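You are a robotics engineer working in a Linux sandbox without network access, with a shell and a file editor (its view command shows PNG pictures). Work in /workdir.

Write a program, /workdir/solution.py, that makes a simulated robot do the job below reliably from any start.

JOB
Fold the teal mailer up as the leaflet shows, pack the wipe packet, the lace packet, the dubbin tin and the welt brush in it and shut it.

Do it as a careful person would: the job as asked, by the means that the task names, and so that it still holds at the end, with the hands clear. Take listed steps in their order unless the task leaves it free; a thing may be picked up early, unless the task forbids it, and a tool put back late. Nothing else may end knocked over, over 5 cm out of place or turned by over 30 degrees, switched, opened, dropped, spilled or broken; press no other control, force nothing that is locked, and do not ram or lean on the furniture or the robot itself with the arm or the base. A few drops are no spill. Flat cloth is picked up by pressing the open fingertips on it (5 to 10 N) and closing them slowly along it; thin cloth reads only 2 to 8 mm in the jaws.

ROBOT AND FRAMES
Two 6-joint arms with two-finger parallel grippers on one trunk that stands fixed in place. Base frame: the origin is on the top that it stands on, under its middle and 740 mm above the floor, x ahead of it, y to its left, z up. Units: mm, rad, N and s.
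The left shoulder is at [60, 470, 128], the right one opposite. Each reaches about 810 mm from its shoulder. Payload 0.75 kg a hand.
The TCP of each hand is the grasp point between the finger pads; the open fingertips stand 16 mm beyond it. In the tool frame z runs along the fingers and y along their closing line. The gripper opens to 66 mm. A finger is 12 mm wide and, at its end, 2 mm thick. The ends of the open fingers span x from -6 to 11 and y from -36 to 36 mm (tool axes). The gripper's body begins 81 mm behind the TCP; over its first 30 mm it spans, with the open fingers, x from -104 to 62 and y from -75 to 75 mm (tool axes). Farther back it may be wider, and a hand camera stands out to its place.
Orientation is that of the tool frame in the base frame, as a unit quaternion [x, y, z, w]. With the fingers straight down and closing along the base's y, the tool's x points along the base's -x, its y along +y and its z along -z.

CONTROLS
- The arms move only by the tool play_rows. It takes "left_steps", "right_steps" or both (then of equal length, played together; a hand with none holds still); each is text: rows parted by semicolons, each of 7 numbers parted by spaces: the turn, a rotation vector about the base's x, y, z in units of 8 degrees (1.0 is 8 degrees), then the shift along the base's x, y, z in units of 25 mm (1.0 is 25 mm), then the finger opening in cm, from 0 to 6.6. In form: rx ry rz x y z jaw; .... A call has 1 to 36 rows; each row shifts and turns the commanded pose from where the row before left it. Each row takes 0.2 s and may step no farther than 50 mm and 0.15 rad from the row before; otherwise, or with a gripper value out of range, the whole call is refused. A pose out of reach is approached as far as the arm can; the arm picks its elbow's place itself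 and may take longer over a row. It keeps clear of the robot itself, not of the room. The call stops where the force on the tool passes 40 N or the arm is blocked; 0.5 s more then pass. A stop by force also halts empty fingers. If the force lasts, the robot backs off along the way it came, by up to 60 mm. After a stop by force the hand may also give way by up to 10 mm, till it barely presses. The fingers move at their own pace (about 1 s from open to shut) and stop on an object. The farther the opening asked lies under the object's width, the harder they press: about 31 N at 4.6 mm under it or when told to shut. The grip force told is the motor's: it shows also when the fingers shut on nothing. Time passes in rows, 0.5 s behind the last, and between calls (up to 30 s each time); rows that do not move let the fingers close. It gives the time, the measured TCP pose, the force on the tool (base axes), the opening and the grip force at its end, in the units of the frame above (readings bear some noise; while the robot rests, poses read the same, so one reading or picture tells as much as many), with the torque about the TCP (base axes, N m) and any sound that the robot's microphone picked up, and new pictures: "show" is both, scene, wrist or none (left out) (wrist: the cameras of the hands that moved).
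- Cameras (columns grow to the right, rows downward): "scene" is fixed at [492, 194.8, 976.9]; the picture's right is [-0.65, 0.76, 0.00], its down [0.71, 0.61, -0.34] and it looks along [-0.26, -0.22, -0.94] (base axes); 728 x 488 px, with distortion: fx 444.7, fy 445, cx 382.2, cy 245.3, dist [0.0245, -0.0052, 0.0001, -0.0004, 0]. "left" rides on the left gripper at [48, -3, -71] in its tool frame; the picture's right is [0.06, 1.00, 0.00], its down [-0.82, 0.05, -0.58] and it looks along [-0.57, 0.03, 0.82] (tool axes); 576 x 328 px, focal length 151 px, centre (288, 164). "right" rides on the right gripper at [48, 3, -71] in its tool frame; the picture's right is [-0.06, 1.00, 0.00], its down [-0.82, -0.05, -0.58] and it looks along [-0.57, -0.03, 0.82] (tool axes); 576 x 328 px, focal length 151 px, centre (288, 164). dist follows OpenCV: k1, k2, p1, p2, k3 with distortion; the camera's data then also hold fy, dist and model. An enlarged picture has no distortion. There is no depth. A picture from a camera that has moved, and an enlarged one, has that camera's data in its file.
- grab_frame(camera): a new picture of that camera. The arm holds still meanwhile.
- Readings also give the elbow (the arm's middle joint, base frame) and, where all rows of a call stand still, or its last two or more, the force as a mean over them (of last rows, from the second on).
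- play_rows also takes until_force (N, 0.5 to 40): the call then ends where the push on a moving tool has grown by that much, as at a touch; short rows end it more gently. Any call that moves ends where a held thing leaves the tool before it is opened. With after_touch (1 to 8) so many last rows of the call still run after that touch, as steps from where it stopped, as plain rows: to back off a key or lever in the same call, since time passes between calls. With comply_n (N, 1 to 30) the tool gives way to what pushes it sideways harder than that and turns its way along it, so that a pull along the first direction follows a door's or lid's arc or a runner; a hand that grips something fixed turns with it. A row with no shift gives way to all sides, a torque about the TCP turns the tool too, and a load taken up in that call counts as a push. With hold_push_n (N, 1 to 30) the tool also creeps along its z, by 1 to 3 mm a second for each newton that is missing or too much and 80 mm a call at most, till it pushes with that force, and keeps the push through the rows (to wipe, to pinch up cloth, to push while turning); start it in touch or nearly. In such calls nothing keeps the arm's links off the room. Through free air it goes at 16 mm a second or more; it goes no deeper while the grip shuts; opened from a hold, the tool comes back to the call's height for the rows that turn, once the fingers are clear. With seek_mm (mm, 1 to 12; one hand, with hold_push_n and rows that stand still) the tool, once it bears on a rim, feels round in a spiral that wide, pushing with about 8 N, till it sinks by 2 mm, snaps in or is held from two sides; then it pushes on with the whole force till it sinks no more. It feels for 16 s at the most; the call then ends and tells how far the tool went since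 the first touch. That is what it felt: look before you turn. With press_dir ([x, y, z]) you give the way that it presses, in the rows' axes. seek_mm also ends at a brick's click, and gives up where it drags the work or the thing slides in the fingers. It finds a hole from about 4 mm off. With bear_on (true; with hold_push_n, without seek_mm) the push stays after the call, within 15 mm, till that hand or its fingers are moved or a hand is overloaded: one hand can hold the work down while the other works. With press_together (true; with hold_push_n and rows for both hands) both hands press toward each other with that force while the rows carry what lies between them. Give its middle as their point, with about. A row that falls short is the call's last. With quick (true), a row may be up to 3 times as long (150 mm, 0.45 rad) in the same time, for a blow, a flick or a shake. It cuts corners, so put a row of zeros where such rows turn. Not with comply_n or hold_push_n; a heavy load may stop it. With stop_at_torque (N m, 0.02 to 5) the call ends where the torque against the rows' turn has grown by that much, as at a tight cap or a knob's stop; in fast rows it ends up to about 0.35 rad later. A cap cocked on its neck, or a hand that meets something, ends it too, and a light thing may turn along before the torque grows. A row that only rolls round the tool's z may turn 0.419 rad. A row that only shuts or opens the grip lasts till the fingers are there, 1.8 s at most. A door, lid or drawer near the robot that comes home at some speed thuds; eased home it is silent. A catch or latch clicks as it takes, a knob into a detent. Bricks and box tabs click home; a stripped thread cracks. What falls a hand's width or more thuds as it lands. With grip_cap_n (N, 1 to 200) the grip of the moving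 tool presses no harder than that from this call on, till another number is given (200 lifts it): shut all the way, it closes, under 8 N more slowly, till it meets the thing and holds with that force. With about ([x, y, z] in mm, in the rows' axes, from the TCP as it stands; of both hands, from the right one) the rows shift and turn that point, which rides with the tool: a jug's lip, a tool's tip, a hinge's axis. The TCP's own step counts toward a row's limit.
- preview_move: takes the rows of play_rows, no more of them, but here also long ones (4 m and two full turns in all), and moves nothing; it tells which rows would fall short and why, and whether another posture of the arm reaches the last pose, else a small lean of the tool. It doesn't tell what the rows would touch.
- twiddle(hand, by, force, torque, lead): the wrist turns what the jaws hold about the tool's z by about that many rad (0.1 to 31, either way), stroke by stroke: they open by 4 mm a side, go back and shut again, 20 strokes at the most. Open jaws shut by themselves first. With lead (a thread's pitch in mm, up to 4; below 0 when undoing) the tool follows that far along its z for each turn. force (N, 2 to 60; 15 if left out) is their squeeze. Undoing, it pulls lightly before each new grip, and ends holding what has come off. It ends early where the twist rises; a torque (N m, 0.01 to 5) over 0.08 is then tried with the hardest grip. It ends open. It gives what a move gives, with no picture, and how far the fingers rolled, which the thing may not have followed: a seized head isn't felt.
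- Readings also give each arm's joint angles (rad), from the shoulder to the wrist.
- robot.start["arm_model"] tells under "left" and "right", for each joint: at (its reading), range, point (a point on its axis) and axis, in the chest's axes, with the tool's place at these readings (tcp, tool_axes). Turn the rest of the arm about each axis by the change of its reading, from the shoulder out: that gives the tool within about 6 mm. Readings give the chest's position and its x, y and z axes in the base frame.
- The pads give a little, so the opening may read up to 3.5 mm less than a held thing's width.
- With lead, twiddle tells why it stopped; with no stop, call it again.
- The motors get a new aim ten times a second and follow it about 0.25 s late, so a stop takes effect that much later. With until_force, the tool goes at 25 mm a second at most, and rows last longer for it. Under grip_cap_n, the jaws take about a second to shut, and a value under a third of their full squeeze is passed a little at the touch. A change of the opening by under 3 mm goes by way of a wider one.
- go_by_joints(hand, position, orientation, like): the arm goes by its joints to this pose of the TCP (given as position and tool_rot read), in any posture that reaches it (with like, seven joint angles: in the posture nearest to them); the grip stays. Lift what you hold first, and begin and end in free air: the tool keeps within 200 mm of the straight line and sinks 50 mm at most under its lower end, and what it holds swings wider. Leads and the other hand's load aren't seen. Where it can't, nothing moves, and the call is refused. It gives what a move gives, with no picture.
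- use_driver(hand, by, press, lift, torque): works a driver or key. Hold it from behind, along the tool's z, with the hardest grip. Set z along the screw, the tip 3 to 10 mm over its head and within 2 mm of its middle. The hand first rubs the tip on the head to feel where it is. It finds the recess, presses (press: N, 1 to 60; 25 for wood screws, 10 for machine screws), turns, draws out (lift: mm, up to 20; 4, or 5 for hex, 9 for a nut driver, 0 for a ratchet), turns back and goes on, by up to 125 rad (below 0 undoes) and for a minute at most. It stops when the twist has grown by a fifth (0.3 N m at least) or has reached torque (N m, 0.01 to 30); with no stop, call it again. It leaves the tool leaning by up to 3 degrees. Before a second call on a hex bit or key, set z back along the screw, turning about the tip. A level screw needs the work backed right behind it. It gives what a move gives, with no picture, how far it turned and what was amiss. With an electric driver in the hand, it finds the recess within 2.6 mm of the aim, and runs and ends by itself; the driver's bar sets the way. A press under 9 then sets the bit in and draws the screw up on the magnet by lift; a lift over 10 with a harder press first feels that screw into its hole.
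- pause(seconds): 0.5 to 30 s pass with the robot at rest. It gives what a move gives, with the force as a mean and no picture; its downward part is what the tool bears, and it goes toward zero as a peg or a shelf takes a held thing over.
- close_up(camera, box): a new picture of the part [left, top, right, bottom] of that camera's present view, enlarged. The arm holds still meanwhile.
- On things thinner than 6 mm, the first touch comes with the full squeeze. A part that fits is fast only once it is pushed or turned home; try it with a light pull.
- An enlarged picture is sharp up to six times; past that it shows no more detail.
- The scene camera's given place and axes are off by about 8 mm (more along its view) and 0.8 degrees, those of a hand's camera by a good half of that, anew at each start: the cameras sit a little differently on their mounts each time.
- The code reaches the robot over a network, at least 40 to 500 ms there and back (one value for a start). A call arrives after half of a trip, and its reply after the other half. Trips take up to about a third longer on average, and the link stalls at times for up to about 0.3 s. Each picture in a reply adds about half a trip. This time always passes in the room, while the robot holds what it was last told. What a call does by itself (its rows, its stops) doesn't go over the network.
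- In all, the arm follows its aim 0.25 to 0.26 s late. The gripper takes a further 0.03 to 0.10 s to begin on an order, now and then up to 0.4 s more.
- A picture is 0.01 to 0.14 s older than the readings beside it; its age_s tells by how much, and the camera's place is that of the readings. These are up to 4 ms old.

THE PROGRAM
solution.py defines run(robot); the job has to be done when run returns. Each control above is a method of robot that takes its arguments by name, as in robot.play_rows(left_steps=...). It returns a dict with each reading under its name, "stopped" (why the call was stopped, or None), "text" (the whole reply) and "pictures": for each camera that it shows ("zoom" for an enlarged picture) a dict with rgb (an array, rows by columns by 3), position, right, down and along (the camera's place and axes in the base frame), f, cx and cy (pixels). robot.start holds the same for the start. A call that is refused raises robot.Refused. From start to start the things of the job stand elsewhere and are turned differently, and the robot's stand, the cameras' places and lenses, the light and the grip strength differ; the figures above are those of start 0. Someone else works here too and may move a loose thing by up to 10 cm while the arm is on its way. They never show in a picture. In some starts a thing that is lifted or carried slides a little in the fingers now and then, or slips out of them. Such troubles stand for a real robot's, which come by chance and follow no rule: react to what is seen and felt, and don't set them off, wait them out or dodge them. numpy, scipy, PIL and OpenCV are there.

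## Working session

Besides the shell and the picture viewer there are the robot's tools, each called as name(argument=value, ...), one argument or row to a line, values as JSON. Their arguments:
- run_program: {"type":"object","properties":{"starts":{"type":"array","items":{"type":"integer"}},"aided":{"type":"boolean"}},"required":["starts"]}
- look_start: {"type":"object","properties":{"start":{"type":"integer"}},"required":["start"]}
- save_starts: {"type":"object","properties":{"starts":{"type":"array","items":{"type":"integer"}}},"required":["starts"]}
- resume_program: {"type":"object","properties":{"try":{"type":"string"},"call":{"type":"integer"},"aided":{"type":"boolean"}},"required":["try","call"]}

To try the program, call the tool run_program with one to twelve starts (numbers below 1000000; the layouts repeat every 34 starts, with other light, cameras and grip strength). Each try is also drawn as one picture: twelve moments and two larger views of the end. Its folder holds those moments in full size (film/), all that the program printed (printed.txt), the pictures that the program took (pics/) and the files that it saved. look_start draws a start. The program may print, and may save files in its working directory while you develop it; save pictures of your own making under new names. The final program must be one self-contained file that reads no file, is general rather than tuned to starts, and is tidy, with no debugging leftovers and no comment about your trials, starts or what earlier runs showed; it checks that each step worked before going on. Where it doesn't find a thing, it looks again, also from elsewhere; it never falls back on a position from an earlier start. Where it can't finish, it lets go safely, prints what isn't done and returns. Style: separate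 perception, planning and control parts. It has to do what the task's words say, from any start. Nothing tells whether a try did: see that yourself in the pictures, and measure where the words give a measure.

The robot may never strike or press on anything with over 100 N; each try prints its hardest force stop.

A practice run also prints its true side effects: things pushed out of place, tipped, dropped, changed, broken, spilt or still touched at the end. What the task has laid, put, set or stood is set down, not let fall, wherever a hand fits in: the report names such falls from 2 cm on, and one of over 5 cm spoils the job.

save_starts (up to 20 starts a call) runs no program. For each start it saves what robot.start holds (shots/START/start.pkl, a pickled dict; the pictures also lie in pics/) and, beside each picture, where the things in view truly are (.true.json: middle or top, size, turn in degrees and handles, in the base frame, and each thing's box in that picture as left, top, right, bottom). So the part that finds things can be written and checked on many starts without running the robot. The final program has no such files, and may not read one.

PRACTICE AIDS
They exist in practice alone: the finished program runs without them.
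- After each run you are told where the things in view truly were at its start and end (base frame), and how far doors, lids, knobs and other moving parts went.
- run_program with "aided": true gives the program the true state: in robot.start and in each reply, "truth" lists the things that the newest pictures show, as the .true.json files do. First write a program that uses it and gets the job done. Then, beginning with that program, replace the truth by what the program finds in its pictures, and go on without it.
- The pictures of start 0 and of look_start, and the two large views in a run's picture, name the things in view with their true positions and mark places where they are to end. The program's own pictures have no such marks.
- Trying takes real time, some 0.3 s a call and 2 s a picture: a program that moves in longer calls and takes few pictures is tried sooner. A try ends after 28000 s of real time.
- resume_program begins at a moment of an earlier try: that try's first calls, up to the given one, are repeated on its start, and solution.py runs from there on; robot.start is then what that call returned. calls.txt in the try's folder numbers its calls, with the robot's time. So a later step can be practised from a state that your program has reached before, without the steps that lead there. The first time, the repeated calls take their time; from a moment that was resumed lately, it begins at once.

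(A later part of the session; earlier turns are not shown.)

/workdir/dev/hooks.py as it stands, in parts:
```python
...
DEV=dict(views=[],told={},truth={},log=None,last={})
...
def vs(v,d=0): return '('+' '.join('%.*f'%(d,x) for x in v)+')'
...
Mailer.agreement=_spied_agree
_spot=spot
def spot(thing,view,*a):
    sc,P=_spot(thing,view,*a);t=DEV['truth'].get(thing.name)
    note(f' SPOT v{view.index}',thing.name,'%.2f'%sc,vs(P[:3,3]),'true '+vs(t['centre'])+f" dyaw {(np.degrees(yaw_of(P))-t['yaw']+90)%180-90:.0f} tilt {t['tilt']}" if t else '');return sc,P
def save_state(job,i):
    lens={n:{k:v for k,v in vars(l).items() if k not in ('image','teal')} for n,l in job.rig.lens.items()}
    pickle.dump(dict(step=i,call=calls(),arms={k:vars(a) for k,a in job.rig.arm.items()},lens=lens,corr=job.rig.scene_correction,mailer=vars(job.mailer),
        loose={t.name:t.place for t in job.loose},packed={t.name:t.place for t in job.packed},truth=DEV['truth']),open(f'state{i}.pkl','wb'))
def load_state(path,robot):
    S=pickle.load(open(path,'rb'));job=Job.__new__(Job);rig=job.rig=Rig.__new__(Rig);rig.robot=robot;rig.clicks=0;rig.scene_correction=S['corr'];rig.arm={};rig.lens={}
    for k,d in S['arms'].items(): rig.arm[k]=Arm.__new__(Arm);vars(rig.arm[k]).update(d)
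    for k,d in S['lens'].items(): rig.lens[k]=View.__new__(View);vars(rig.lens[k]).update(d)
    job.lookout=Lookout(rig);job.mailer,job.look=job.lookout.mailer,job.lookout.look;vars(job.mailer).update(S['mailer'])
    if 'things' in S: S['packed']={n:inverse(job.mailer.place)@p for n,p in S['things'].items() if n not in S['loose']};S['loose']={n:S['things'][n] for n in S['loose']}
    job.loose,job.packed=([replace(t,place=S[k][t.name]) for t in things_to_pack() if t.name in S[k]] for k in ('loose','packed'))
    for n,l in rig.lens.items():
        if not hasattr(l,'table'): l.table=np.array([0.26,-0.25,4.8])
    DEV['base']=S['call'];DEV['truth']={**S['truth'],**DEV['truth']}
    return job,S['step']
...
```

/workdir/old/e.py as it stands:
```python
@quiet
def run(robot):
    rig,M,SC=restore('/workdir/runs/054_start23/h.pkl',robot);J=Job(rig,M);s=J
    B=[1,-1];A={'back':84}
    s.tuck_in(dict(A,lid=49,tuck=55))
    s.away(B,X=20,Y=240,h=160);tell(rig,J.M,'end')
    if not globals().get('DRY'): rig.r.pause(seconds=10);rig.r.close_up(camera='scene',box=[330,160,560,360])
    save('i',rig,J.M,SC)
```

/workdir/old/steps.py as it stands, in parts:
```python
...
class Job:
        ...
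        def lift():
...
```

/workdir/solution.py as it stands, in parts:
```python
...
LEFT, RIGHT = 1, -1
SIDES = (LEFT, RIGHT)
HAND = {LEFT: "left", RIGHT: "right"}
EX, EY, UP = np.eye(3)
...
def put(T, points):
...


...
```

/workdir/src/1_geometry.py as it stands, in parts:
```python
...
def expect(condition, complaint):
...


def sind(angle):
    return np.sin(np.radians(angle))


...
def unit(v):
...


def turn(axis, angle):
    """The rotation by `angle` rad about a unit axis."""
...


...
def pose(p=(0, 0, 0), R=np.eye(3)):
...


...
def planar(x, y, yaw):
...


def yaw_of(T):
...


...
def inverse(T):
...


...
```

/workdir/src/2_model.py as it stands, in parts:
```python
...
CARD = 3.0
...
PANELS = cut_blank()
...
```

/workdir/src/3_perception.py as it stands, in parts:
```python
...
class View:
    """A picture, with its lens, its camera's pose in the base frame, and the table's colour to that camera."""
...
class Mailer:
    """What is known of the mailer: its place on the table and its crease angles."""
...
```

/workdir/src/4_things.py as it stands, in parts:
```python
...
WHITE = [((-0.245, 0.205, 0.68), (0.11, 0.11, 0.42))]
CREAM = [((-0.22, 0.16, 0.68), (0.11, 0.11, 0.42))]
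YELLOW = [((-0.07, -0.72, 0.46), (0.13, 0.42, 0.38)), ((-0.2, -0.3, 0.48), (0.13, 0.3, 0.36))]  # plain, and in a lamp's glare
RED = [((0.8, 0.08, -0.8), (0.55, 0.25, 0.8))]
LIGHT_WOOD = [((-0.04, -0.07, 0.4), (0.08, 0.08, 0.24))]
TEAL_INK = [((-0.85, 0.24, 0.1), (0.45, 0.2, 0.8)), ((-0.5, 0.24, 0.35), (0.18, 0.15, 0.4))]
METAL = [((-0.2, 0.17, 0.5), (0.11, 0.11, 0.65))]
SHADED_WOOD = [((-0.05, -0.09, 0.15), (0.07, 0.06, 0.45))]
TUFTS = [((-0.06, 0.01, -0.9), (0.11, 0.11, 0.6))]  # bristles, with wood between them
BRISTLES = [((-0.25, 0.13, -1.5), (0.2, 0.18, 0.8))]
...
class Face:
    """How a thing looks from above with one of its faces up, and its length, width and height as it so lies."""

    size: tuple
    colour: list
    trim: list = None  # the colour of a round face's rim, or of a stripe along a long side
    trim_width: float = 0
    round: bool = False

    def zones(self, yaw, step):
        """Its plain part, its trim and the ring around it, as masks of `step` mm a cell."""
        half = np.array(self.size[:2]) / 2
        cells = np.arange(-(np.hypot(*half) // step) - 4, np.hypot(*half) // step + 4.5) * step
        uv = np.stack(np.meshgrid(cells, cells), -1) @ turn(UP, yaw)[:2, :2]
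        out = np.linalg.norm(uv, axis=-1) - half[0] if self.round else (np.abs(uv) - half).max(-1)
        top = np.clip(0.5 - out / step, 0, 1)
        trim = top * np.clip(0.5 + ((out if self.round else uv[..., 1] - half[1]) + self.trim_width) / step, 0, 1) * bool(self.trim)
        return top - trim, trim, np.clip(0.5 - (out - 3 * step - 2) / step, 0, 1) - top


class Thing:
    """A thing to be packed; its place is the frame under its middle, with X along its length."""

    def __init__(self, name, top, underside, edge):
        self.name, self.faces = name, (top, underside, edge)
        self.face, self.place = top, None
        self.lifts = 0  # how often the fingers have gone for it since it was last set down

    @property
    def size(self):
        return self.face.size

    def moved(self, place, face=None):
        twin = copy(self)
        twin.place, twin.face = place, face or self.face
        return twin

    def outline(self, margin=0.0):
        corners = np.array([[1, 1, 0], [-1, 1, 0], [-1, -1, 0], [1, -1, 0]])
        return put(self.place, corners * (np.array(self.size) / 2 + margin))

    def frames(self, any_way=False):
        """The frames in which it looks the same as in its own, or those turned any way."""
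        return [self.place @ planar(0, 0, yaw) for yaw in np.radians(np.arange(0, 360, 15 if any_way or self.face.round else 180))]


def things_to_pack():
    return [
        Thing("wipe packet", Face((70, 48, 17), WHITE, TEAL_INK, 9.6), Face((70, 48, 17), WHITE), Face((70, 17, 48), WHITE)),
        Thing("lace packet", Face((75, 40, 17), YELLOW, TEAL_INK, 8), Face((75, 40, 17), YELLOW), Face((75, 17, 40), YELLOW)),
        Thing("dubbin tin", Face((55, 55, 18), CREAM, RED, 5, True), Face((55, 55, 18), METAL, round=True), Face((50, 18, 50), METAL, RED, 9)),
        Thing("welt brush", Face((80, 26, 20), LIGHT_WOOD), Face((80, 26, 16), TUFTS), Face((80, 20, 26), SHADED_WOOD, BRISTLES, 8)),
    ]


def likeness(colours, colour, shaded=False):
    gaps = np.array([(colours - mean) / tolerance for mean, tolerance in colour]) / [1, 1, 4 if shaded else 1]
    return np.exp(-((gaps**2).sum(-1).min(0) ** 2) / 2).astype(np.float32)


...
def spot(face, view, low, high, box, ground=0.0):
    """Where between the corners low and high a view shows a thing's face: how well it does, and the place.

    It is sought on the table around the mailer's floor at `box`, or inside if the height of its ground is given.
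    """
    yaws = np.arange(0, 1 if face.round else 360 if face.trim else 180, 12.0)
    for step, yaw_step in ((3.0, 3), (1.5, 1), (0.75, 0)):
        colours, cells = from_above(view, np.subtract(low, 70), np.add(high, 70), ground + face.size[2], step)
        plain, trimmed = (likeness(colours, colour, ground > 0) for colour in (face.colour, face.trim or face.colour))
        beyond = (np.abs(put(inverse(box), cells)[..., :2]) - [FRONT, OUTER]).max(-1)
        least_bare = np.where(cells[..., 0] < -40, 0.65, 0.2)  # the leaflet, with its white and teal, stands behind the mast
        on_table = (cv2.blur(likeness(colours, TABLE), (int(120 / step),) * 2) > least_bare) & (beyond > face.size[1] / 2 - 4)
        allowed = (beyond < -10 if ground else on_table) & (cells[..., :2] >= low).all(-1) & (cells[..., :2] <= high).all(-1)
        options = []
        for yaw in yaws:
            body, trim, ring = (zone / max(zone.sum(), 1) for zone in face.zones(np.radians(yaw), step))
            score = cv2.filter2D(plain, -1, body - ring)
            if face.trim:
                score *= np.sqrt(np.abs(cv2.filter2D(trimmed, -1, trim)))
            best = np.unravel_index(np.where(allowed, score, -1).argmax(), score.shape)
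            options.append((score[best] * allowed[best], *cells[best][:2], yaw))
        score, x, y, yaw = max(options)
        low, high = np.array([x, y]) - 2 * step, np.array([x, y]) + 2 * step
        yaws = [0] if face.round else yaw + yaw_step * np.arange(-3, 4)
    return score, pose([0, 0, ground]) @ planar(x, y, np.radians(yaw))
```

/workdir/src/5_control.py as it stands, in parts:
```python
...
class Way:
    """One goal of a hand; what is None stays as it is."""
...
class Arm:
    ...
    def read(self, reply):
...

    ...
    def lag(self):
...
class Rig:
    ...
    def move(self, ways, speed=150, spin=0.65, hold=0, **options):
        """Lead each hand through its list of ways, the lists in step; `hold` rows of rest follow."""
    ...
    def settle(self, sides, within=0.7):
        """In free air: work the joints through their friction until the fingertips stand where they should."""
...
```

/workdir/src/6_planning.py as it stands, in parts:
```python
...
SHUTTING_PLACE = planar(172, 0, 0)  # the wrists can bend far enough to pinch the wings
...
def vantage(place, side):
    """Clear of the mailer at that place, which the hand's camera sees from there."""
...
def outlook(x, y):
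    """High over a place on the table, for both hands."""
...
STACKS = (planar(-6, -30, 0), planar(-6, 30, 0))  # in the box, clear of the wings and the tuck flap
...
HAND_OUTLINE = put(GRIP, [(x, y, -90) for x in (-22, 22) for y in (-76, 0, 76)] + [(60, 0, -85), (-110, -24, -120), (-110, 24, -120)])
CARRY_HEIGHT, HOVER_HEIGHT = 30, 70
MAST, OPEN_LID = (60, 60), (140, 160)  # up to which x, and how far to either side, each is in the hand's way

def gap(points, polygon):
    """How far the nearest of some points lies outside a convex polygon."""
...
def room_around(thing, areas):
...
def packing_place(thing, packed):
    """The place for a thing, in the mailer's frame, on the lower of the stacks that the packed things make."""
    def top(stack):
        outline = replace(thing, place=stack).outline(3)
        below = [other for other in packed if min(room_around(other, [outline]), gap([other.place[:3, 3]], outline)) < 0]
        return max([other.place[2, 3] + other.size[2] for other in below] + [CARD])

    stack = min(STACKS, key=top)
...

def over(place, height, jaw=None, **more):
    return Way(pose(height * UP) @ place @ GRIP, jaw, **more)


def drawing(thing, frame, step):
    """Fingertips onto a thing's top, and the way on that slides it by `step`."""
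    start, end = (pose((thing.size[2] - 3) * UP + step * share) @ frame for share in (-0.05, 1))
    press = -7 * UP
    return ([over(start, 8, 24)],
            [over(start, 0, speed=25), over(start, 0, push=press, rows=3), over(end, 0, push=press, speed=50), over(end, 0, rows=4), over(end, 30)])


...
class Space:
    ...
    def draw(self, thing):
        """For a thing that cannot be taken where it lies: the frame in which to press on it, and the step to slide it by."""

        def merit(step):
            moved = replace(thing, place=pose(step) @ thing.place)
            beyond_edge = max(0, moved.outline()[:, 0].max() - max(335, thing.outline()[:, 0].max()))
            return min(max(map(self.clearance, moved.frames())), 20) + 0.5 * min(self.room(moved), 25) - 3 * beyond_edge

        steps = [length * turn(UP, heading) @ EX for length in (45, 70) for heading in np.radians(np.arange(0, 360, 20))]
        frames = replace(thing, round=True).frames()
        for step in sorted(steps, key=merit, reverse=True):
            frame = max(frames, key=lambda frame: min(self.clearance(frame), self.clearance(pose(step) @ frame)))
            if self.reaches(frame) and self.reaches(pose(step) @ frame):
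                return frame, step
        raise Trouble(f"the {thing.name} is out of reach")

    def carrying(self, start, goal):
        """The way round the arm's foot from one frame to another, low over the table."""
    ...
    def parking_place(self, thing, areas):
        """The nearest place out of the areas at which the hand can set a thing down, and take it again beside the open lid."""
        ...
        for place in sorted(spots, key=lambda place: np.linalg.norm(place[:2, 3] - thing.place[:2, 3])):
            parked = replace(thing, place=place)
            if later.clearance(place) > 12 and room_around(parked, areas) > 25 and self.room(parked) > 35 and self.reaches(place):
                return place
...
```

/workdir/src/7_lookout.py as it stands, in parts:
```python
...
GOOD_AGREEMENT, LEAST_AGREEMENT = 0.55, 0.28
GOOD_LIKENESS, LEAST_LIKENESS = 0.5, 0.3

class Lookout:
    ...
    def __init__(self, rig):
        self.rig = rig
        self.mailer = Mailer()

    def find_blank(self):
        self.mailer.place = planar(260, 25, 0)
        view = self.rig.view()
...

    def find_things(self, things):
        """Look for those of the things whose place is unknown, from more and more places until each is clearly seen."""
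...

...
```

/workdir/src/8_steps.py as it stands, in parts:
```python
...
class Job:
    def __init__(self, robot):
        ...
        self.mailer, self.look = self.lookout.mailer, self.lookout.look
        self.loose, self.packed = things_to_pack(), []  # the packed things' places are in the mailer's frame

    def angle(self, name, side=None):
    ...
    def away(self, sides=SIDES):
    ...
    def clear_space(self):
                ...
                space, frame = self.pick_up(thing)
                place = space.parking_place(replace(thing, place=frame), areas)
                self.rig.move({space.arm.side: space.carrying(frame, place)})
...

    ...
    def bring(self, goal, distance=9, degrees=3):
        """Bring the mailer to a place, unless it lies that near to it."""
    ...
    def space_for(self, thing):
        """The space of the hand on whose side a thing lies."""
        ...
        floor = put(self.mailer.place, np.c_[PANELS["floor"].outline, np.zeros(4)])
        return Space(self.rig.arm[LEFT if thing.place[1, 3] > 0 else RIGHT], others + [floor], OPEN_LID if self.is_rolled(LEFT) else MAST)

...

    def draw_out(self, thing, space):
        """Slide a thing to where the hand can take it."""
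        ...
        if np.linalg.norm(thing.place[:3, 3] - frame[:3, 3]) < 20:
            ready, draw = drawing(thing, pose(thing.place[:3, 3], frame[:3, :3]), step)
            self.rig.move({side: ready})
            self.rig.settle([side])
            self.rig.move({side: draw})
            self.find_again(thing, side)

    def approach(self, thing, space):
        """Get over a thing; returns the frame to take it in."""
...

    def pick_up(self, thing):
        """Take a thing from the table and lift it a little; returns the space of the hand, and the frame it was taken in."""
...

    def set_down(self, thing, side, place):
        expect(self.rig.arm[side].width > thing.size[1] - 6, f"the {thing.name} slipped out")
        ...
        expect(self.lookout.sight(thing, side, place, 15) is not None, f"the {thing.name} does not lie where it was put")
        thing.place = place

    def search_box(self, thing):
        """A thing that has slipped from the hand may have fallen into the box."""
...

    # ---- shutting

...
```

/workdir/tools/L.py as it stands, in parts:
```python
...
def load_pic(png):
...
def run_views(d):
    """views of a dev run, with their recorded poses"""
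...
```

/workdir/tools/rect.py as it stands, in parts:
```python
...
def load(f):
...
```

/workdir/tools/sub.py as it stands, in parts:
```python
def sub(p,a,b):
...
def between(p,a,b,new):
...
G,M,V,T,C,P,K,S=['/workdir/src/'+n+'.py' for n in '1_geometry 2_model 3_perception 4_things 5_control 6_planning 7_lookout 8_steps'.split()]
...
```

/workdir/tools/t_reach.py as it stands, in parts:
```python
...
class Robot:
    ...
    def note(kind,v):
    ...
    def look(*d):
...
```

```bash
cd /workdir; cat tools/t_fall.py tools/L.py tools/sub.py; cat mk build.py; grep -h TESTDROP runs/077_*/log.txt; cat tools/dry.py | head -80
```

```text
"""faces against the close views after each test drop"""
from L import *
import re
only=sys.argv[1:]
for d in sorted(glob.glob('/workdir/runs/077_start30*')):
    D=run_views(d);S=pickle.load(open(d+'/state12.pkl','rb'));V=D['views']
    for l in open(d+'/log.txt'):
        m=re.match(r'TESTDROP (\w+ \w+) .*tilt (\d+).*view (\d+)',l)
        if not m or only and m[1][:4] not in only: continue
        i=int(m[3]);t=V[i+1]['truth'][m[1]];c=np.array(t['centre'],float);thing=[x for x in things_to_pack() if x.name==m[1]][0]
        box=[k for k in D['looks'] if k['first']>i][0]['place'];print(d[-3:],m[1],m[2],put(inverse(box),c))
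        for j in [i]+[j for j in range(i,min(i+9,len(V))) if V[j]['by']=='sight_in_box']:
            r=V[j];v=View(load_pic(r['file']),table=S['lens'][HAND[r['side']]]['table']);v.pose=r['pose'];out=[]
            for k,f in enumerate(thing.faces):
                for g in (0,3,20):
                    h=100 if g else 150;mid=box[:2,3] if g else box[:2,3]+[0,np.sign(r['pose'][1,3])*190]
                    if g==0 and j!=i: continue
                    sc,P=spot(f,v,mid-h,mid+h,box,g);out.append((sc,f"f{k}g{g} {sc:.2f} e{np.linalg.norm(P[:2,3]-c[:2]):.0f}"))
            print('    ',j-i,' | '.join(o[1] for o in sorted(out)[::-1][:4]))
"""from L import * : the program's parts + helpers for offline tests"""
import sys,json,pickle,glob,time,os
sys.path[:0]=['/workdir','/workdir/tools']
for _f in sorted(glob.glob('/workdir/src/*.py')): exec(compile(open(_f).read(),_f,'exec'))
from mont import mont
np.set_printoptions(precision=1,suppress=True,linewidth=200)
def shot(n): return pickle.load(open(f'/workdir/shots/{n}/start.pkl','rb'))
def shot_truth(n):
    T={}
    for f in glob.glob(f'/workdir/shots/{n}/pics/*.true.json'): T.update({t['name']:t for t in json.load(open(f))['things']})
    return T
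def load_pic(png):
    d=json.load(open(png[:-4]+'.json'));d['rgb']=cv2.imread(png)[...,::-1].copy();return d
def run_views(d):
    """views of a dev run, with their recorded poses"""
    D=pickle.load(open(d+'/views.pkl','rb'));files=[f for f in sorted(glob.glob(d+'/pics/*.png'),key=lambda f:int(os.path.basename(f).split('_')[0])) if '/000_' not in f]
    files=files[len(files)-len(D['views']):]
    for r,f in zip(D['views'],files): r['file']=f
    return D
def view_of(r):
    v=View(load_pic(r['file']));v.pose=r['pose'];return v
def sub(p,a,b):
    s=open(p).read();assert s.count(a)==1,(a,s.count(a));open(p,'w').write(s.replace(a,b))
def between(p,a,b,new):
    s=open(p).read();assert s.count(a)==1,(a,s.count(a));i=s.index(a);j=s.index(b,i);open(p,'w').write(s[:i]+new+s[j:])
G,M,V,T,C,P,K,S=['/workdir/src/'+n+'.py' for n in '1_geometry 2_model 3_perception 4_things 5_control 6_planning 7_lookout 8_steps'.split()]
H='/workdir/dev/hooks.py'
#!/bin/sh
cd /workdir && python3 build.py dev/hooks.py dev/e.py && python3 -m py_compile solution.py && rm -rf __pycache__
"""build.py [extra files]: src/*.py (+ extra dev files) -> solution.py"""
import sys,glob
def source(extra=()): return '\n\n'.join(open(f).read().strip('\n')+'\n' for f in sorted(glob.glob('/workdir/src/*.py'))+list(extra))
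if __name__=='__main__': open('/workdir/solution.py','w').write(source(sys.argv[1:]))
TESTDROP wipe packet 135 -> (-3 134 9) tilt 0 yaw -179.0 view 136
TESTDROP lace packet 60 -> (3 63 12) tilt 0 yaw -178.0 view 154
TESTDROP dubbin tin -100 -> (0 -166 9) tilt 180 yaw 19.0 view 164
TESTDROP welt brush -30 -> (-4 -31 30) tilt 0 yaw -177.0 view 230
TESTDROP wipe packet 110 -> (-2 110 91) tilt 0 yaw 179.0 view 147
TESTDROP lace packet 125 -> (-3 122 19) tilt 40 yaw 0.0 view 213
TESTDROP dubbin tin -70 -> (-7 -30 12) tilt 180 yaw -82.0 view 279
TESTDROP welt brush -95 -> (-37 -277 10) tilt 180 yaw 12.0 view 345
TESTDROP wipe packet 60 -> (5 57 12) tilt 0 yaw 178.0 view 137
TESTDROP lace packet 100 -> (6 162 9) tilt 180 yaw -1.0 view 147
TESTDROP dubbin tin -130 -> (-4 -133 9) tilt 0 yaw -113.0 view 216
TESTDROP welt brush -115 -> (2 -117 10) tilt 0 yaw 5.0 view 232
TESTDROP wipe packet 95 -> (0 46 12) tilt 180 yaw 180.0 view 154
TESTDROP lace packet 40 -> (1 37 29) tilt 0 yaw 1.0 view 164
TESTDROP dubbin tin -115 -> (1 -117 27) tilt 83 yaw 6.0 view 174
TESTDROP welt brush -135 -> (11 -160 10) tilt 180 yaw -156.0 view 242
TESTDROP wipe packet 80 -> (3 62 27) tilt 90 yaw 1.0 view 144
TESTDROP dubbin tin -40 -> (4 -42 29) tilt 0 yaw -60.0 view 168
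TESTDROP welt brush -70 -> (-5 -78 13) tilt 0 yaw 0.0 view 180
TESTDROP wipe packet 120 -> (1 171 9) tilt 180 yaw -2.0 view 136
TESTDROP lace packet 85 -> (2 47 12) tilt 180 yaw -178.0 view 187
TESTDROP dubbin tin -88 -> (1 -44 12) tilt 180 yaw 91.0 view 197
TESTDROP welt brush -105 -> (-3 -116 13) tilt 72 yaw 5.0 view 263
"""dry run of the whole job on a kinematic stand-in: reach, wrist singularity, clearances. dry.py START [all]"""
from L import *
import L
from scipy.spatial import cKDTree
def box(x,y,z,st=8):
    g=np.stack(np.meshgrid(*[np.linspace(a,b,max(2,int((b-a)/st)+1)) for a,b in (x,y,z)],indexing='ij'),-1)
    m=np.ones(g.shape[:3],bool);m[1:-1,1:-1,1:-1]=False;return g[m]
BODY=np.r_[box((-22,22),(-76,76),(-103,-73)),box((40,60),(-9,9),(-95,-75)),box((-110,-60),(-24,24),(-140,-95)),box((-60,50),(-20,20),(-130,-90)),box((-25,25),(-32,32),(-200,-103))]
def fingers(j):
    P=[]
    for z in np.arange(16,-74,-6.):
        f=min(1,(16-z)/71);o=min(26,1.5+(16-z)*24/61);i=max(0,-z*7/60)
        for s in (1,-1): P+=[(x,s*(j/2+y),z) for x in np.linspace(-4-23*f,7+23*f,4) for y in (i,o)]
    return np.array(P)
DIST=[cv2.distanceTransform(np.uint8(CHART!=i),cv2.DIST_L2,3)/2 for i in range(len(PANELS))]
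def clearance(P,angles):
    out={}
    for n,T,D in zip(PANELS,fold(angles),DIST):
        Q=put(inverse(T),P);c=np.clip(Q[:,:2]*2+650.5,0,1299).astype(int);out[n]=np.hypot(D[c[:,1],c[:,0]],np.maximum(0,np.abs(Q[:,2]-1.5)-1.5)).min()
    return out
n=int(sys.argv[1]);ALL=len(sys.argv)>2;S=shot(n);T=shot_truth(n)
class Robot:
    start=S;Refused=KeyError
    def pause(s,**k): return S
job=Job(Robot());rig=job.rig;rig.take=lambda r:r;L.expect=lambda *a:None;trace=[];flag={}
def play(rows,**k):
    for row in zip(*rows.values()):
        for side,r in zip(rows,row): a=rig.arm[side];a.command_for(*r);a.q=a.aim;a.width=a.jaw
        trace.append({k:(a.q,a.jaw,k in rows) for k,a in rig.arm.items()})
def jump(side,q):
    a=rig.arm[side];q0=a.aim;flag['jump']=1;a.adrift=False
    play({side:[(q0+(q-q0)*t,np.zeros(4),a.jaw) for t in np.linspace(0,1,15)]})
rig.play=play;rig.jump=jump;_move=rig.move
def move(ways,**k):
    f=sys._getframe(1)
    while f.f_code.co_name in('go','grasp','take_front_wall','take_side_wall','follow'): f=f.f_back
    sw=any(w[0].swing for w in ways.values())
    if sw and max(map(len,ways.values()))>1: move2({s:w[:1] for s,w in ways.items()},f,1,**k);move2({s:w[1:] for s,w in ways.items()},f,0,**k)
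    else: move2(ways,f,sw,**k)
def move2(ways,f,sw,**k):
    trace.clear();flag.clear();name=f'{f.f_code.co_name}:{f.f_lineno}'+(' swing' if sw else '')
    try: _move(ways,**k)
    except Trouble as t: print('  !!',name,t);return
    if not(sw or ALL or len(trace)>2): return
    gap=mast=low=base=1e3;elb=0;ex=0;near={};q4=[]
    for t in trace[::1 if sw else 2]+trace[-1:]:
        P={}
        for s,(q,j,moving) in t.items():
            G=rig.arm[s].true(q);P[s]=put(G,np.r_[BODY,fingers(j)])
            if moving:
                e=chain(s,q)[1][2];elb=max(elb,abs(e[1]));ex=min(ex,e[0])
                hi=P[s][P[s][:,2]>45];mast=min(mast,np.hypot(*hi[:,:2].T).min()-42);low=min(low,P[s][:len(BODY) if not sw else None,2].min());q4.append(q[4])
                base=min(base,np.hypot(*(P[s][P[s][:,2]<200,:2]-shoulder(s)[:2]).T).min(initial=1e3)-70)
                if 1:
                    for p,d in clearance(put(inverse(job.mailer.place),P[s] if sw else P[s][:len(BODY)]),job.mailer.angles).items(): near[p]=min(near.get(p,1e3),d)
        gap=min(gap,cKDTree(P[1]).query(P[-1][::2])[0].min())
    w=[f'ELBOW {elb:.0f} {ex:.0f}']*int(elb>540 or ex<-40)+[f'gap {gap:.0f}']*int(gap<25)+[f'mast {mast:.0f}']*int(mast<30)+[f'base {base:.0f}']*int(base<25)+[f'low {low:.0f}']*int(low<35)+[f'q4 {min(q4):.2f}..{max(q4):.2f}']*int(min(q4)<.35 or max(q4)>2.1)+[f'{p} {d:.0f}' for p,d in near.items() if d<15]+list(flag)
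    if w: print('  ',name,'+'.join(HAND[s][0] for s in ways),*w)
rig.move=move
A=job.mailer.angles;script=[]
def look(*d):
    if script: A.update(script.pop(0))
job.look=look;eye=job.lookout
P0=lambda t,o=0:planar(*t['centre'][:2],np.radians(t['yaw']+o))
job.mailer.place=P0(T['teal mailer'],-90);where={t.name:P0(T[t.name]) for t in job.loose}
def find(things):
    for t in things:
        if t.place is None: rig.move(outlook(230,330));t.place=where[t.name]
eye.find_things=find
def sight(thing,side,near,within):
    if within==110 and flag2: where[thing.name]=flag2.pop()
    if within<50 and 1: where[thing.name]=near;print('    put',thing.name,near[:3,3])
    return where[thing.name]
eye.sight=sight;flag2=[];_dr=L.drawing
def dr(t,f,st): flag2.append(pose(st)@t.place);return _dr(t,f,st)
L.drawing=dr
def survey():
    for ways in calibration_ways(job.mailer.place): rig.move({s:[w] for s,w in ways.items()})
job.survey=survey
SC={3:[{},{'back ear+':22},{},{'back ear+':95}],4:[{},{'back ear-':22},{},{'back ear-':95}],5:[{},{'front':25},{},{'front':86,'front ear+':-40,'front ear-':-40}],6:[{},{'front ear+':95}],7:[{},{'front ear-':95}],
```

```bash
cd /workdir/tools; cat > /tmp/e1.py <<'EOF'
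from sub import *
# ---- things
sub(T,'''    round: bool = False

    def zones''','''    round: bool = False
    trust: float = 1.0  # less for a face that another thing's is easily taken for

    def zones''')
between(T,'class Thing:','    @property','''class Thing:
    """A thing to be packed; its place is the frame under its middle, with X along its length.

    The first of its faces is its top; the others show when it has fallen.
    """

    def __init__(self, name, *faces):
        self.name, self.faces = name, faces
        self.face, self.place = faces[0], None
        self.lifts = 0  # how often the fingers have gone for it since it was last set down

''')
sub(T,'''    def moved(self, place, face=None):
        twin = copy(self)
        twin.place, twin.face = place, face or self.face
        return twin
''','''    @property
    def top(self):
        return self.place[2, 3] + self.size[2]

    def moved(self, place):
        twin = copy(self)
        twin.place = place
        return twin
''')
between(T,'def things_to_pack','def likeness','''def things_to_pack():
    return [
        Thing("wipe packet", Face((70, 48, 17), WHITE, TEAL_INK, 9.6), Face((70, 48, 17), WHITE), Face((70, 17, 48), WHITE)),
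        Thing("lace packet", Face((75, 40, 17), YELLOW, TEAL_INK, 8), Face((75, 40, 17), YELLOW), Face((75, 17, 40), YELLOW)),
        Thing("dubbin tin", Face((55, 55, 18), CREAM, RED, 5, round=True), Face((55, 55, 18), METAL, round=True, trust=0.7),
              Face((50, 18, 50), METAL, RED, 9)),
        Thing("welt brush", Face((80, 26, 20), LIGHT_WOOD), Face((80, 26, 20), SHADED_WOOD), Face((80, 26, 16), TUFTS),
              Face((80, 20, 26), SHADED_WOOD, BRISTLES, 8)),
    ]


''')
sub(T,'''    return score, pose([0, 0, ground])''','''    return score * face.trust, pose([0, 0, ground])''')
# ---- planning
sub(P,'''        outline = replace(thing, place=stack).outline(3)
        below = [other for other in packed if min(room_around(other, [outline]), gap([other.place[:3, 3]], outline)) < 0]
        return max([other.place[2, 3] + other.size[2] for other in below] + [CARD])
''','''        outline = thing.moved(stack).outline(3)
        below = [other for other in packed if min(room_around(other, [outline]), gap([other.place[:3, 3]], outline)) < 0]
        return max([other.top for other in below] + [CARD])
''')
sub(P,'moved = replace(thing, place=pose(step) @ thing.place)','moved = thing.moved(pose(step) @ thing.place)')
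sub(P,'frames = replace(thing, round=True).frames()','frames = thing.frames(any_way=True)')
sub(P,'parked = replace(thing, place=place)','parked = thing.moved(place)')
sub(P,'def drawing(thing, frame, step):','def drawing(thing, frame, step, jaw):')
sub(P,'over(start, 8, 24)','over(start, 8, jaw)')
sub(P,'''def over(place, height''','''def neighbours(thing, packed):
    """The outlines of the packed things that stand beside a thing in the box, not under it."""
    return [other.outline() for other in packed if other.top > thing.place[2, 3] + 5]


def grip_in_box(thing, packed):
    """The frame in which to take a thing that lies in the box, or None if the fingers have no room; in the mailer's frame."""
    frame = min(thing.frames(), key=lambda frame: abs(yaw_of(frame)))
    tips, at_rim = (put(frame, [[x, y * (thing.size[1] / 2 + out), 0] for x in (-8, 12) for y in (-1, 1)]) for out in (8, 30))
    clear = (np.abs(at_rim[:, :2]) < INSIDE + 2).all() and all(gap(tips, outline) > 0 for outline in neighbours(thing, packed))
    return frame if clear and abs(yaw_of(frame)) < 0.8 and thing.size[2] < ON_EDGE else None


def raking_step(thing, packed):
    """How to slide a fallen thing for it to lie flat with room for the fingers, or None; in the mailer's frame."""
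    middle, across, on_edge = thing.place[:3, 3], thing.place[:3, 1], thing.size[2] > ON_EDGE
    outward = np.sign(middle[1]) * EY
    if middle[2] < CARD:
        if room_around(thing, [PANELS["floor"].outline]) < 36:
            return 55 * outward
        return 45 * across * np.sign(across @ outward) if on_edge else None
    if on_edge:
        return -45 * outward
    step = min(((stack[:3, 3] - middle) * [1, 1, 0] for stack in STACKS), key=np.linalg.norm)
    in_flaps_way = (np.abs(thing.outline()[:, :2]) > INSIDE - [6, 11]).any()
    room = min([room_around(thing, [outline]) for outline in neighbours(thing, packed)] + [100])
    length = min(np.linalg.norm(step), max(room, 0) + (8 if in_flaps_way else -8))
    return length * unit(step) if length > 5 and (in_flaps_way or grip_in_box(thing, packed) is None) else None


def over(place, height''')
sub(P,'''CARRY_HEIGHT, HOVER_HEIGHT = 30, 70
''','''INSIDE = np.array([56, 91])  # half the box's inner length and width
ON_EDGE = 30  # a thing that is higher than this stands on its edge
CARRY_HEIGHT, HOVER_HEIGHT, OVER_BOX = 30, 70, 95
''')
# ---- lookout
sub(K,'GOOD_LIKENESS, LEAST_LIKENESS = 0.5, 0.3','GOOD_LIKENESS, LEAST_LIKENESS, FAINT_LIKENESS = 0.5, 0.3, 0.18')
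sub(K,'''        self.mailer = Mailer()

''','''        self.mailer = Mailer()
        self.loose, self.packed = things_to_pack(), []  # the packed things' places are in the mailer's frame

''')
s=open(K).read();s=s[:s.index('    def find_things')]+'''    def search_table(self, things):
        """Look for those of the things whose place is unknown, from more and more places until each is clearly seen.

        Returns how well they were seen.
        """
        scores = {thing: LEAST_LIKENESS for thing in things if thing.place is None}
        for x, y in ((230, 330), (280, 130), (170, 230), (330, 330), (280, 450)):
            sought = [thing for thing, score in scores.items() if score < GOOD_LIKENESS]
            if sought:
                self.rig.move(outlook(x, y), speed=200)
                for view, thing in product([self.rig.view(side) for side in (None, *SIDES)], sought):
                    score, place = spot(thing.face, view, (-110, -620), (540, 620), self.mailer.place)
                    if score > scores[thing]:
                        scores[thing], thing.place = score, place
        return scores

    def find_things(self, things):
        self.search_table(things)
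        for thing in things:
            expect(thing.place is not None, f"the {thing.name} is not in sight")

    def close_look(self, side, near, within):
        """A function that spots a face in a hand camera's picture, up to `within` mm from the place `near`."""
        middle = near[:3, 3]
        view = self.rig.view(side, middle + np.array([[x, y, 10] for x in (-1, 1) for y in (-1, 1)]) * [within + 50, within + 50, 1])
        return partial(spot, view=view, low=middle[:2] - within, high=middle[:2] + within, box=self.mailer.place)

    def sight(self, thing, side, near, within):
        """The thing's place as a hand's camera sees it; None if it is not near the place given."""
        score, place = self.close_look(side, near, within)(thing.face, ground=near[2, 3])
        return place if score > LEAST_LIKENESS else None

    def inspect(self, thing, side, near, least):
        """From straight above a place in the box or beside it, look for a thing that may lie there any way up.

        The thing takes the face and place that match best if their score passes `least`; the higher of the two is returned.
        """
        box = self.mailer.place
        self.rig.move({side: [over(pose(near[:3, 3] * [1, 1, 0], box[:3, :3]), OVER_BOX, 66, swing=True)]})
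        find = self.close_look(side, near, 70)
        grounds = [0] if near[2, 3] < CARD else {CARD} | {round(other.top) for other in self.packed}
        taken = [box @ other.place for other in self.packed]
        taken += [other.place for other in self.loose if other is not thing and other.place is not None]
        for face, ground in product(thing.faces, grounds):
            score, place = find(face, ground=ground)
            if score > least and all(np.linalg.norm((place - other)[:3, 3] * [1, 1, 2]) > 20 for other in taken):
                least, thing.face, thing.place = score, face, place
        return least

    def find_lost(self, thing):
        """A thing that is not clearly seen on the table may have fallen into the box, or close beside it."""
        box, thing.face, thing.place = self.mailer.place, thing.faces[0], None
        score = self.search_table([thing])[thing]
        if score < GOOD_LIKENESS:
            score = FAINT_LIKENESS if thing.place is None else score
            for side in SIDES:
                for Y, ground in ((230, 0), (130, 0), (35, CARD)):
                    score = self.inspect(thing, side, box @ pose([0, side * Y, ground]), score)
                self.rig.move({side: [vantage(box, side)]}, speed=200)
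        expect(thing.place is not None, f"the {thing.name} is not in sight")
''';open(K,'w').write(s)
# ---- steps
sub(S,'''        self.loose, self.packed = things_to_pack(), []  # the packed things' places are in the mailer's frame
''','''        self.loose, self.packed = self.lookout.loose, self.lookout.packed
''')
sub(S,'space.parking_place(replace(thing, place=frame), areas)','space.parking_place(thing.moved(frame), areas)')
sub(S,'''    def draw_out(self, thing, space):''','''    def draw(self, thing, side, axes, step, jaw):
        """Press the fingertips on a thing's top, with the hand turned to these axes, and slide it by a step."""
        ready, draw = drawing(thing, pose(thing.place[:3, 3], axes), step, jaw)
        self.rig.move({side: ready})
        self.rig.settle([side])
        self.rig.move({side: draw})

    def draw_out(self, thing, space):''')
sub(S,'''            ready, draw = drawing(thing, pose(thing.place[:3, 3], frame[:3, :3]), step)
            self.rig.move({side: ready})
            self.rig.settle([side])
            self.rig.move({side: draw})
''','''            self.draw(thing, side, frame[:3, :3], step, 24)
''')
between(S,'    def pick_up(self, thing):','    def set_down','''    def lift(self, thing, side, frame, spare):
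        """Come down round a thing with the jaws `spare` mm wider than it is, grip it and lift it a little."""
        arm = self.rig.arm[side]
        self.rig.move({side: [over(frame, 24, min(66, thing.size[1] + spare))]})
        self.rig.settle([side])
        thing.place, thing.lifts = None, thing.lifts + 1
        self.rig.move({side: [over(frame, 0)]}, speed=50)
        expect(arm.lag()[2] > -6, f"the fingers came down on the {thing.name}")
        self.rig.move({side: [Way(jaw=0)]}, hold=3, grip_cap_n=200)
        expect(-6 < arm.width - thing.size[1] < 3, f"the fingers missed the {thing.name}")
        self.rig.move({side: [over(frame, CARRY_HEIGHT)]}, speed=80)

    def pick_up(self, thing):
        """Take a thing from the table; returns the space of the hand, and the frame it was taken in."""
        space = self.space_for(thing)
        frame = self.approach(thing, space)
        self.lift(thing, space.arm.side, frame, 24)
        return space, frame

''')
between(S,'''        thing.place = place

    def search_box''','    # ---- shutting','''        thing.place, thing.lifts = place, 0

    def in_box_frame(self, thing):
        return thing.moved(inverse(self.mailer.place) @ thing.place)

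    def rake(self, thing, step):
        """Slide or topple a thing by a step in the mailer's frame; the hand leans the way it goes, off the wall."""
        side, box = side_of(step), self.mailer.place[:3, :3]
        axes, step = box @ turn(EX, -0.35 * side), box @ step
        self.rig.move({side: [over(pose(thing.place[:3, 3] * [1, 1, 0], axes), OVER_BOX, 0, swing=True)]})
        self.draw(thing, side, axes, step, 0)
        thing.place = pose(step) @ thing.place
        self.away(side)
        self.look()

    def recover(self, thing):
        """Find a lost thing and, in the box or beside it, rake it until it lies flat and clear of the walls."""
        self.lookout.find_lost(thing)
        for rakes in range(4):
            middle = self.in_box_frame(thing).place[:3, 3]
            if (np.abs(middle[:2]) > [130, 300]).any():
                return
            score = self.lookout.inspect(thing, side_of(middle), thing.place, FAINT_LIKENESS)
            self.away(side_of(middle))
            step = raking_step(self.in_box_frame(thing), self.packed)
            if step is None or score == FAINT_LIKENESS or rakes == 3:
                break
            self.rake(thing, step)
        expect(score > LEAST_LIKENESS, f"the {thing.name} is not clearly seen")

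    def carry_in(self, thing):
        space, frame = self.pick_up(thing)
        side, place = space.arm.side, self.mailer.place @ packing_place(thing, self.packed)
        far, near = (self.mailer.place @ planar(0, Y * side, 0) for Y in (250, 160))
        self.rig.move({side: space.carrying(frame, far) + [over(near, 80), over(place, 80 - place[2, 3])]})
        self.set_down(thing, side, place)
        self.away(side)

    def lay_again(self, thing):
        """Take up a thing that has fallen into the box and set it down in its place, if the fingers have room."""
        box, frame = self.mailer.place, grip_in_box(self.in_box_frame(thing), self.packed)
        if frame is not None:
            side = side_of(frame[:3, 3])
            self.rig.move({side: [over(box @ frame, OVER_BOX - frame[2, 3], min(66, thing.size[1] + 14), swing=True)]})
            self.lift(thing, side, box @ frame, 14)
            self.set_down(thing, side, box @ packing_place(thing, self.packed))
            self.away(side)

    def pack(self, thing):
        self.look()
        self.bring(SHUTTING_PLACE, 12, 4)
        if thing.place is None or thing.lifts:
            self.recover(thing)
        if thing.place[2, 3] < CARD:
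            self.carry_in(thing)
        elif thing.lifts < 3:
            self.lay_again(thing)
        self.loose.remove(thing)
        self.packed.append(self.in_box_frame(thing))

''')
sub(S,'self.rig.arm[LEFT if thing.place[1, 3] > 0 else RIGHT]','self.rig.arm[side_of(thing.place[:3, 3])]')
sub(G,'''def sind(angle):''','''def side_of(vector):
    return LEFT if vector[1] > 0 else RIGHT


def sind(angle):''')
# ---- hooks
between(H,'_spot=spot','def save_state','''_spot=spot
def spot(face,view,*a,**k):
    sc,P=_spot(face,view,*a,**k);job=DEV.get('job')
    for thing in job.loose if job else []:
        if face in thing.faces and sc>(0.25 if k and len(a)==0 and sys._getframe(1).f_code.co_name=='inspect' else 0):
            t=DEV['truth'].get(thing.name)
            note(f' SPOT v{view.index}',thing.name,'f%d'%thing.faces.index(face),'%.2f'%sc,vs(P[:3,3]),'true '+vs(t['centre'])+f" dyaw {(np.degrees(yaw_of(P))-t['yaw']+90)%180-90:.0f} tilt {t['tilt']}" if t else '')
    return sc,P
''')
sub(H,'''    job.loose,job.packed=([replace(t,place=S[k][t.name]) for t in things_to_pack() if t.name in S[k]] for k in ('loose','packed'))
''','''    job.loose,job.packed=([t.moved(S[k][t.name]) for t in things_to_pack() if t.name in S[k]] for k in ('loose','packed'));job.lookout.loose,job.lookout.packed=job.loose,job.packed
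''')
EOF
python3 /tmp/e1.py && cd .. && grep -n "replace(thing\|search_box\|sight_in_box" src/* dev/*
```

```text
Traceback (most recent call last):
  File "/tmp/e1.py", line 1, in <module>
    from sub import *
ModuleNotFoundError: No module named 'sub'
```

```bash
cd /workdir/tools; PYTHONPATH=. python3 /tmp/e1.py && cd .. && grep -n "replace(thing\|search_box\|sight_in_box" src/* dev/*
```

```text
(no output)
```

```bash
cd /workdir/tools; cat > /tmp/e2.py <<'EOF'
from sub import *
sub(K,'''        box = self.mailer.place
        self.rig.move({side: [over(pose(near[:3, 3] * [1, 1, 0], box[:3, :3]), OVER_BOX, 66, swing=True)]})
''','''        box = self.mailer.place
        X, Y, _ = put(inverse(box), near[:3, 3])
        self.rig.move({side: [over(box @ planar(max(X, -10), Y, 0), OVER_BOX, 66, swing=True)]})
''')
EOF
PYTHONPATH=. python3 /tmp/e2.py
cat > t_faces.py <<'EOF'
"""which face wins on close views of upright things"""
from L import *
res={}
for d in sorted(glob.glob('/workdir/runs/075_*'))+sorted(glob.glob('/workdir/runs/077_start31*')):
    D=run_views(d);S=pickle.load(open(d+'/state12.pkl','rb'));V=D['views']
    for j,r in enumerate(V):
        if r['by']!='sight': continue
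        cam=r['pose'][:3,3];cands=[t for t in things_to_pack() if t.name in r['truth'] and t.name in r['fresh']]
        if not cands: continue
        thing=min(cands,key=lambda t:np.linalg.norm(np.array(r['truth'][t.name]['centre'])-cam));t=r['truth'][thing.name];c=np.array(t['centre'],float)
        if np.linalg.norm(c[:2]-cam[:2])>80: continue
        box=[k for k in D['looks'] if k['first']<j];box=box[-1]['place'] if box else planar(900,0,0)
        g=round(c[2]-thing.size[2]/2);g=0 if g<2 else 3 if g<10 else 20
        v=View(load_pic(r['file']),table=S['lens'][HAND[r['side']]]['table']);v.pose=r['pose']
        sc=[spot(f,v,c[:2]-40,c[:2]+40,box,g)[0] for f in thing.faces];res.setdefault((thing.name,g),[]).append(sc)
for k,v in sorted(res.items()):
    v=np.array(v);m=v[:,0]-v[:,-2:].max(1);np.set_printoptions(precision=2)
    print(k,len(v),'min',v.min(0),'med',np.median(v,0),'max',v.max(0),'margin',np.sort(m)[:4])
EOF
time python3 t_faces.py; python3 t_fall.py
```

```text
('dubbin tin', 0) 26 min [0.66 0.4  0.18] med [0.72 0.43 0.19] max [0.78 0.45 0.22] margin [0.23 0.24 0.25 0.25]
('dubbin tin', 20) 14 min [0.54 0.37 0.24] med [0.6  0.42 0.25] max [0.63 0.45 0.27] margin [0.09 0.09 0.1  0.12]
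('lace packet', 0) 33 min [0.47 0.42 0.28] med [0.73 0.66 0.44] max [0.79 0.71 0.52] margin [0.04 0.04 0.04 0.05]
('lace packet', 3) 14 min [0.78 0.68 0.47] med [0.82 0.73 0.48] max [0.85 0.74 0.51] margin [0.07 0.08 0.09 0.09]
('welt brush', 0) 34 min [0.48 0.61 0.13 0.07] med [0.8  0.89 0.23 0.09] max [0.88 0.91 0.41 0.27] margin [0.12 0.18 0.2  0.27]
('welt brush', 20) 14 min [0.85 0.74 0.53 0.21] med [0.88 0.85 0.58 0.23] max [0.9  0.9  0.66 0.25] margin [0.19 0.24 0.24 0.26]
('wipe packet', 0) 39 min [0.45 0.48 0.24] med [0.85 0.71 0.45] max [0.91 0.77 0.54] margin [-0.18 -0.05 -0.03 -0.03]
('wipe packet', 3) 14 min [0.91 0.75 0.35] med [0.94 0.77 0.49] max [0.96 0.78 0.49] margin [0.14 0.15 0.16 0.16]
300 wipe packet 0 [ -2.8 133.6   9. ]
     0 f0g0 0.73 e1 | f1g0 0.67 e1 | f2g0 0.50 e3 | f2g20 0.22 e83
     5 f2g20 0.08 e223 | f2g3 0.05 e46 | f0g20 0.04 e223 | f1g20 0.02 e223
     6 f2g20 0.13 e51 | f2g3 0.12 e52 | f0g3 0.08 e200 | f0g20 0.08 e194
300 lace packet 0 [ 2.7 63.2 12. ]
     0 f0g3 0.66 e9 | f0g20 0.64 e9 | f1g3 0.59 e7 | f1g20 0.52 e5
     5 f1g3 0.39 e15 | f0g3 0.34 e34 | f0g20 0.34 e39 | f1g20 0.32 e17
300 dubbin tin 180 [   0.4 -165.9    9. ]
     0 f1g0 0.55 e1 | f1g3 0.40 e132 | f1g20 0.39 e126 | f0g0 0.24 e5
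     5 f1g3 0.38 e132 | f1g20 0.36 e131 | f2g20 0.04 e78 | f2g3 0.02 e125
     6 f1g3 0.39 e133 | f1g20 0.33 e139 | f2g20 0.08 e139 | f2g3 0.03 e233
300 welt brush 0 [ -3.8 -30.8  30. ]
     0 f0g20 0.87 e1 | f0g3 0.77 e1 | f1g3 0.75 e1 | f1g20 0.73 e1
     5 f0g20 0.83 e0 | f1g3 0.78 e1 | f1g20 0.75 e0 | f0g3 0.74 e5
301 wipe packet 0 [ -2.3 109.9  91. ]
     0 f1g0 0.92 e46 | f2g0 0.47 e49 | f0g0 0.20 e44 | f2g20 0.19 e83
     5 f2g20 0.21 e23 | f2g3 0.06 e199 | f0g20 0.03 e200 | f0g3 0.02 e201
     6 f2g3 0.10 e150 | f2g20 0.08 e31 | f0g3 0.07 e172 | f1g20 0.07 e169
301 lace packet 40 [ -3.  121.9  19. ]
     0 f2g0 0.57 e11 | f1g0 0.27 e14 | f0g0 0.09 e33 | f2g3 0.02 e42
     5 f2g20 0.05 e55 | f2g3 0.01 e37 | f1g20 0.01 e145 | f0g20 0.00 e145
     6 f2g20 0.12 e37 | f2g3 0.01 e43 | f0g3 -0.00 e147 | f1g3 -0.00 e147
301 dubbin tin 180 [ -6.7 -29.5  12. ]
     0 f1g3 0.58 e4 | f1g20 0.50 e4 | f0g3 0.03 e7 | f0g20 0.03 e7
     5 f1g3 0.61 e3 | f1g20 0.50 e3 | f0g3 0.04 e6 | f0g20 0.03 e6
     6 f1g3 0.52 e3 | f1g20 0.46 e7 | f2g20 0.07 e55 | f0g3 0.06 e3
301 welt brush 180 [ -36.8 -276.6   10. ]
     0 f2g0 0.40 e2 | f1g0 0.19 e14 | f3g0 0.15 e21 | f0g0 0.08 e57
     5 f2g3 0.02 e249 | f2g20 0.02 e257 | f1g20 0.01 e278 | f0g20 0.01 e208
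     6 f1g20 0.01 e374 | f0g20 0.01 e278 | f2g3 0.01 e262 | f2g20 0.01 e253
302 wipe packet 0 [ 4.7 57.1 12. ]
     0 f0g3 0.88 e10 | f1g3 0.79 e4 | f0g20 0.78 e10 | f1g20 0.69 e7
     5 f0g3 0.54 e30 | f0g20 0.47 e37 | f1g3 0.47 e8 | f1g20 0.39 e15
302 lace packet 180 [  5.7 162.    9. ]
     0 f1g0 0.75 e4 | f2g0 0.61 e19 | f0g0 0.06 e34 | f1g3 0.02 e110
     5 f2g20 0.08 e81 | f1g3 0.01 e110 | f0g20 0.01 e134 | f0g3 0.01 e126
     6 f1g3 0.02 e109 | f0g20 0.01 e116 | f1g20 0.01 e110 | f0g3 0.01 e115
302 dubbin tin 0 [  -4.3 -133.     9. ]
     0 f0g0 0.74 e5 | f1g0 0.44 e8 | f1g3 0.34 e187 | f1g20 0.32 e171
     5 f1g3 0.45 e186 | f1g20 0.37 e176 | f2g20 0.06 e49 | f2g3 0.01 e174
     6 f1g3 0.40 e187 | f1g20 0.38 e184 | f2g20 0.07 e112 | f2g3 0.03 e108
302 welt brush 0 [   1.6 -117.1   10. ]
     0 f1g0 0.63 e4 | f2g0 0.26 e50 | f3g0 0.23 e9 | f0g3 0.16 e36
     5 f1g20 0.06 e50 | f2g3 0.03 e86 | f3g20 0.03 e30 | f2g20 0.03 e75
     6 f2g20 0.04 e206 | f2g3 0.03 e86 | f1g20 0.01 e206 | f3g3 0.01 e203
303 wipe packet 180 [ 0.3 46.5 12. ]
     0 f1g3 0.86 e3 | f1g20 0.76 e5 | f0g3 0.73 e10 | f0g20 0.71 e11
     5 f0g3 0.61 e24 | f1g20 0.60 e10 | f0g20 0.56 e25 | f1g3 0.55 e4
303 lace packet 0 [ 1.3 37.3 29. ]
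     0 f0g20 0.78 e3 | f1g20 0.71 e7 | f1g3 0.68 e8 | f2g3 0.57 e5
     5 f1g3 0.34 e25 | f2g3 0.32 e8 | f0g3 0.31 e30 | f2g20 0.29 e17
303 dubbin tin 83 [   0.7 -116.7   27. ]
     0 f2g0 0.37 e6 | f1g3 0.11 e94 | f1g20 0.10 e89 | f1g0 0.08 e6
     5 f1g20 0.06 e157 | f1g3 0.06 e165 | f2g20 0.06 e30 | f2g3 0.01 e149
     6 f1g3 0.15 e78 | f1g20 0.14 e78 | f2g20 0.06 e102 | f2g3 0.02 e173
303 welt brush 180 [  11.1 -159.6   10. ]
     0 f2g0 0.41 e11 | f1g0 0.17 e167 | f2g3 0.09 e72 | f2g20 0.07 e79
     5 f3g3 0.11 e201 | f2g3 0.10 e220 | f0g3 0.09 e226 | f2g20 0.09 e211
     6 f2g3 0.03 e221 | f2g20 0.02 e217 | f1g3 0.01 e219 | f0g3 0.01 e219
304 wipe packet 90 [ 2.8 62.4 27. ]
     0 f2g3 0.87 e2 | f2g20 0.83 e4 | f0g3 0.46 e5 | f0g20 0.44 e3
     5 f0g3 0.45 e26 | f1g3 0.41 e21 | f0g20 0.40 e25 | f2g3 0.38 e15
304 dubbin tin 0 [  3.9 -42.5  29. ]
     0 f0g20 0.74 e3 | f0g3 0.69 e1 | f1g3 0.50 e2 | f1g20 0.44 e6
     5 f0g20 0.62 e1 | f0g3 0.57 e0 | f1g3 0.48 e2 | f1g20 0.41 e5
304 welt brush 0 [ -4.8 -77.6  13. ]
     0 f2g3 0.75 e3 | f0g3 0.74 e3 | f2g20 0.66 e4 | f1g3 0.62 e3
     5 f0g3 0.75 e3 | f1g3 0.73 e4 | f2g3 0.68 e2 | f2g20 0.63 e9
305 wipe packet 180 [  0.9 171.    9. ]
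     0 f1g0 0.89 e1 | f2g0 0.44 e6 | f2g20 0.23 e124 | f2g3 0.23 e130
     5 f2g20 0.10 e84 | f2g3 0.05 e261 | f0g20 0.02 e263 | f0g3 0.02 e119
     6 f2g3 0.12 e209 | f2g20 0.10 e203 | f0g3 0.08 e221 | f1g3 0.07 e217
305 lace packet 180 [ 1.8 47.  12. ]
     0 f1g20 0.84 e4 | f1g3 0.84 e1 | f0g3 0.59 e11 | f0g20 0.58 e12
     5 f1g20 0.52 e9 | f2g3 0.45 e23 | f1g3 0.42 e4 | f0g20 0.41 e20
305 dubbin tin 180 [  0.6 -44.1  12. ]
     0 f1g3 0.57 e2 | f1g20 0.49 e1 | f2g20 0.03 e54 | f0g3 0.02 e4
     5 f1g3 0.64 e2 | f1g20 0.54 e7 | f2g20 0.04 e64 | f0g3 0.03 e2
     6 f1g20 0.45 e10 | f1g3 0.44 e3 | f2g20 0.05 e51 | f0g3 0.03 e4
305 welt brush 72 [  -2.6 -116.    13. ]
     0 f3g0 0.57 e2 | f1g0 0.41 e3 | f2g0 0.22 e44 | f1g20 0.09 e42
     5 f1g3 0.05 e40 | f1g20 0.04 e39 | f3g20 0.03 e33 | f3g3 0.02 e34
     6 f2g20 0.06 e204 | f1g20 0.01 e210 | f0g20 0.01 e204 | f3g20 0.01 e96
real	2m36.507s
user	2m29.374s
sys	0m0.699s
```

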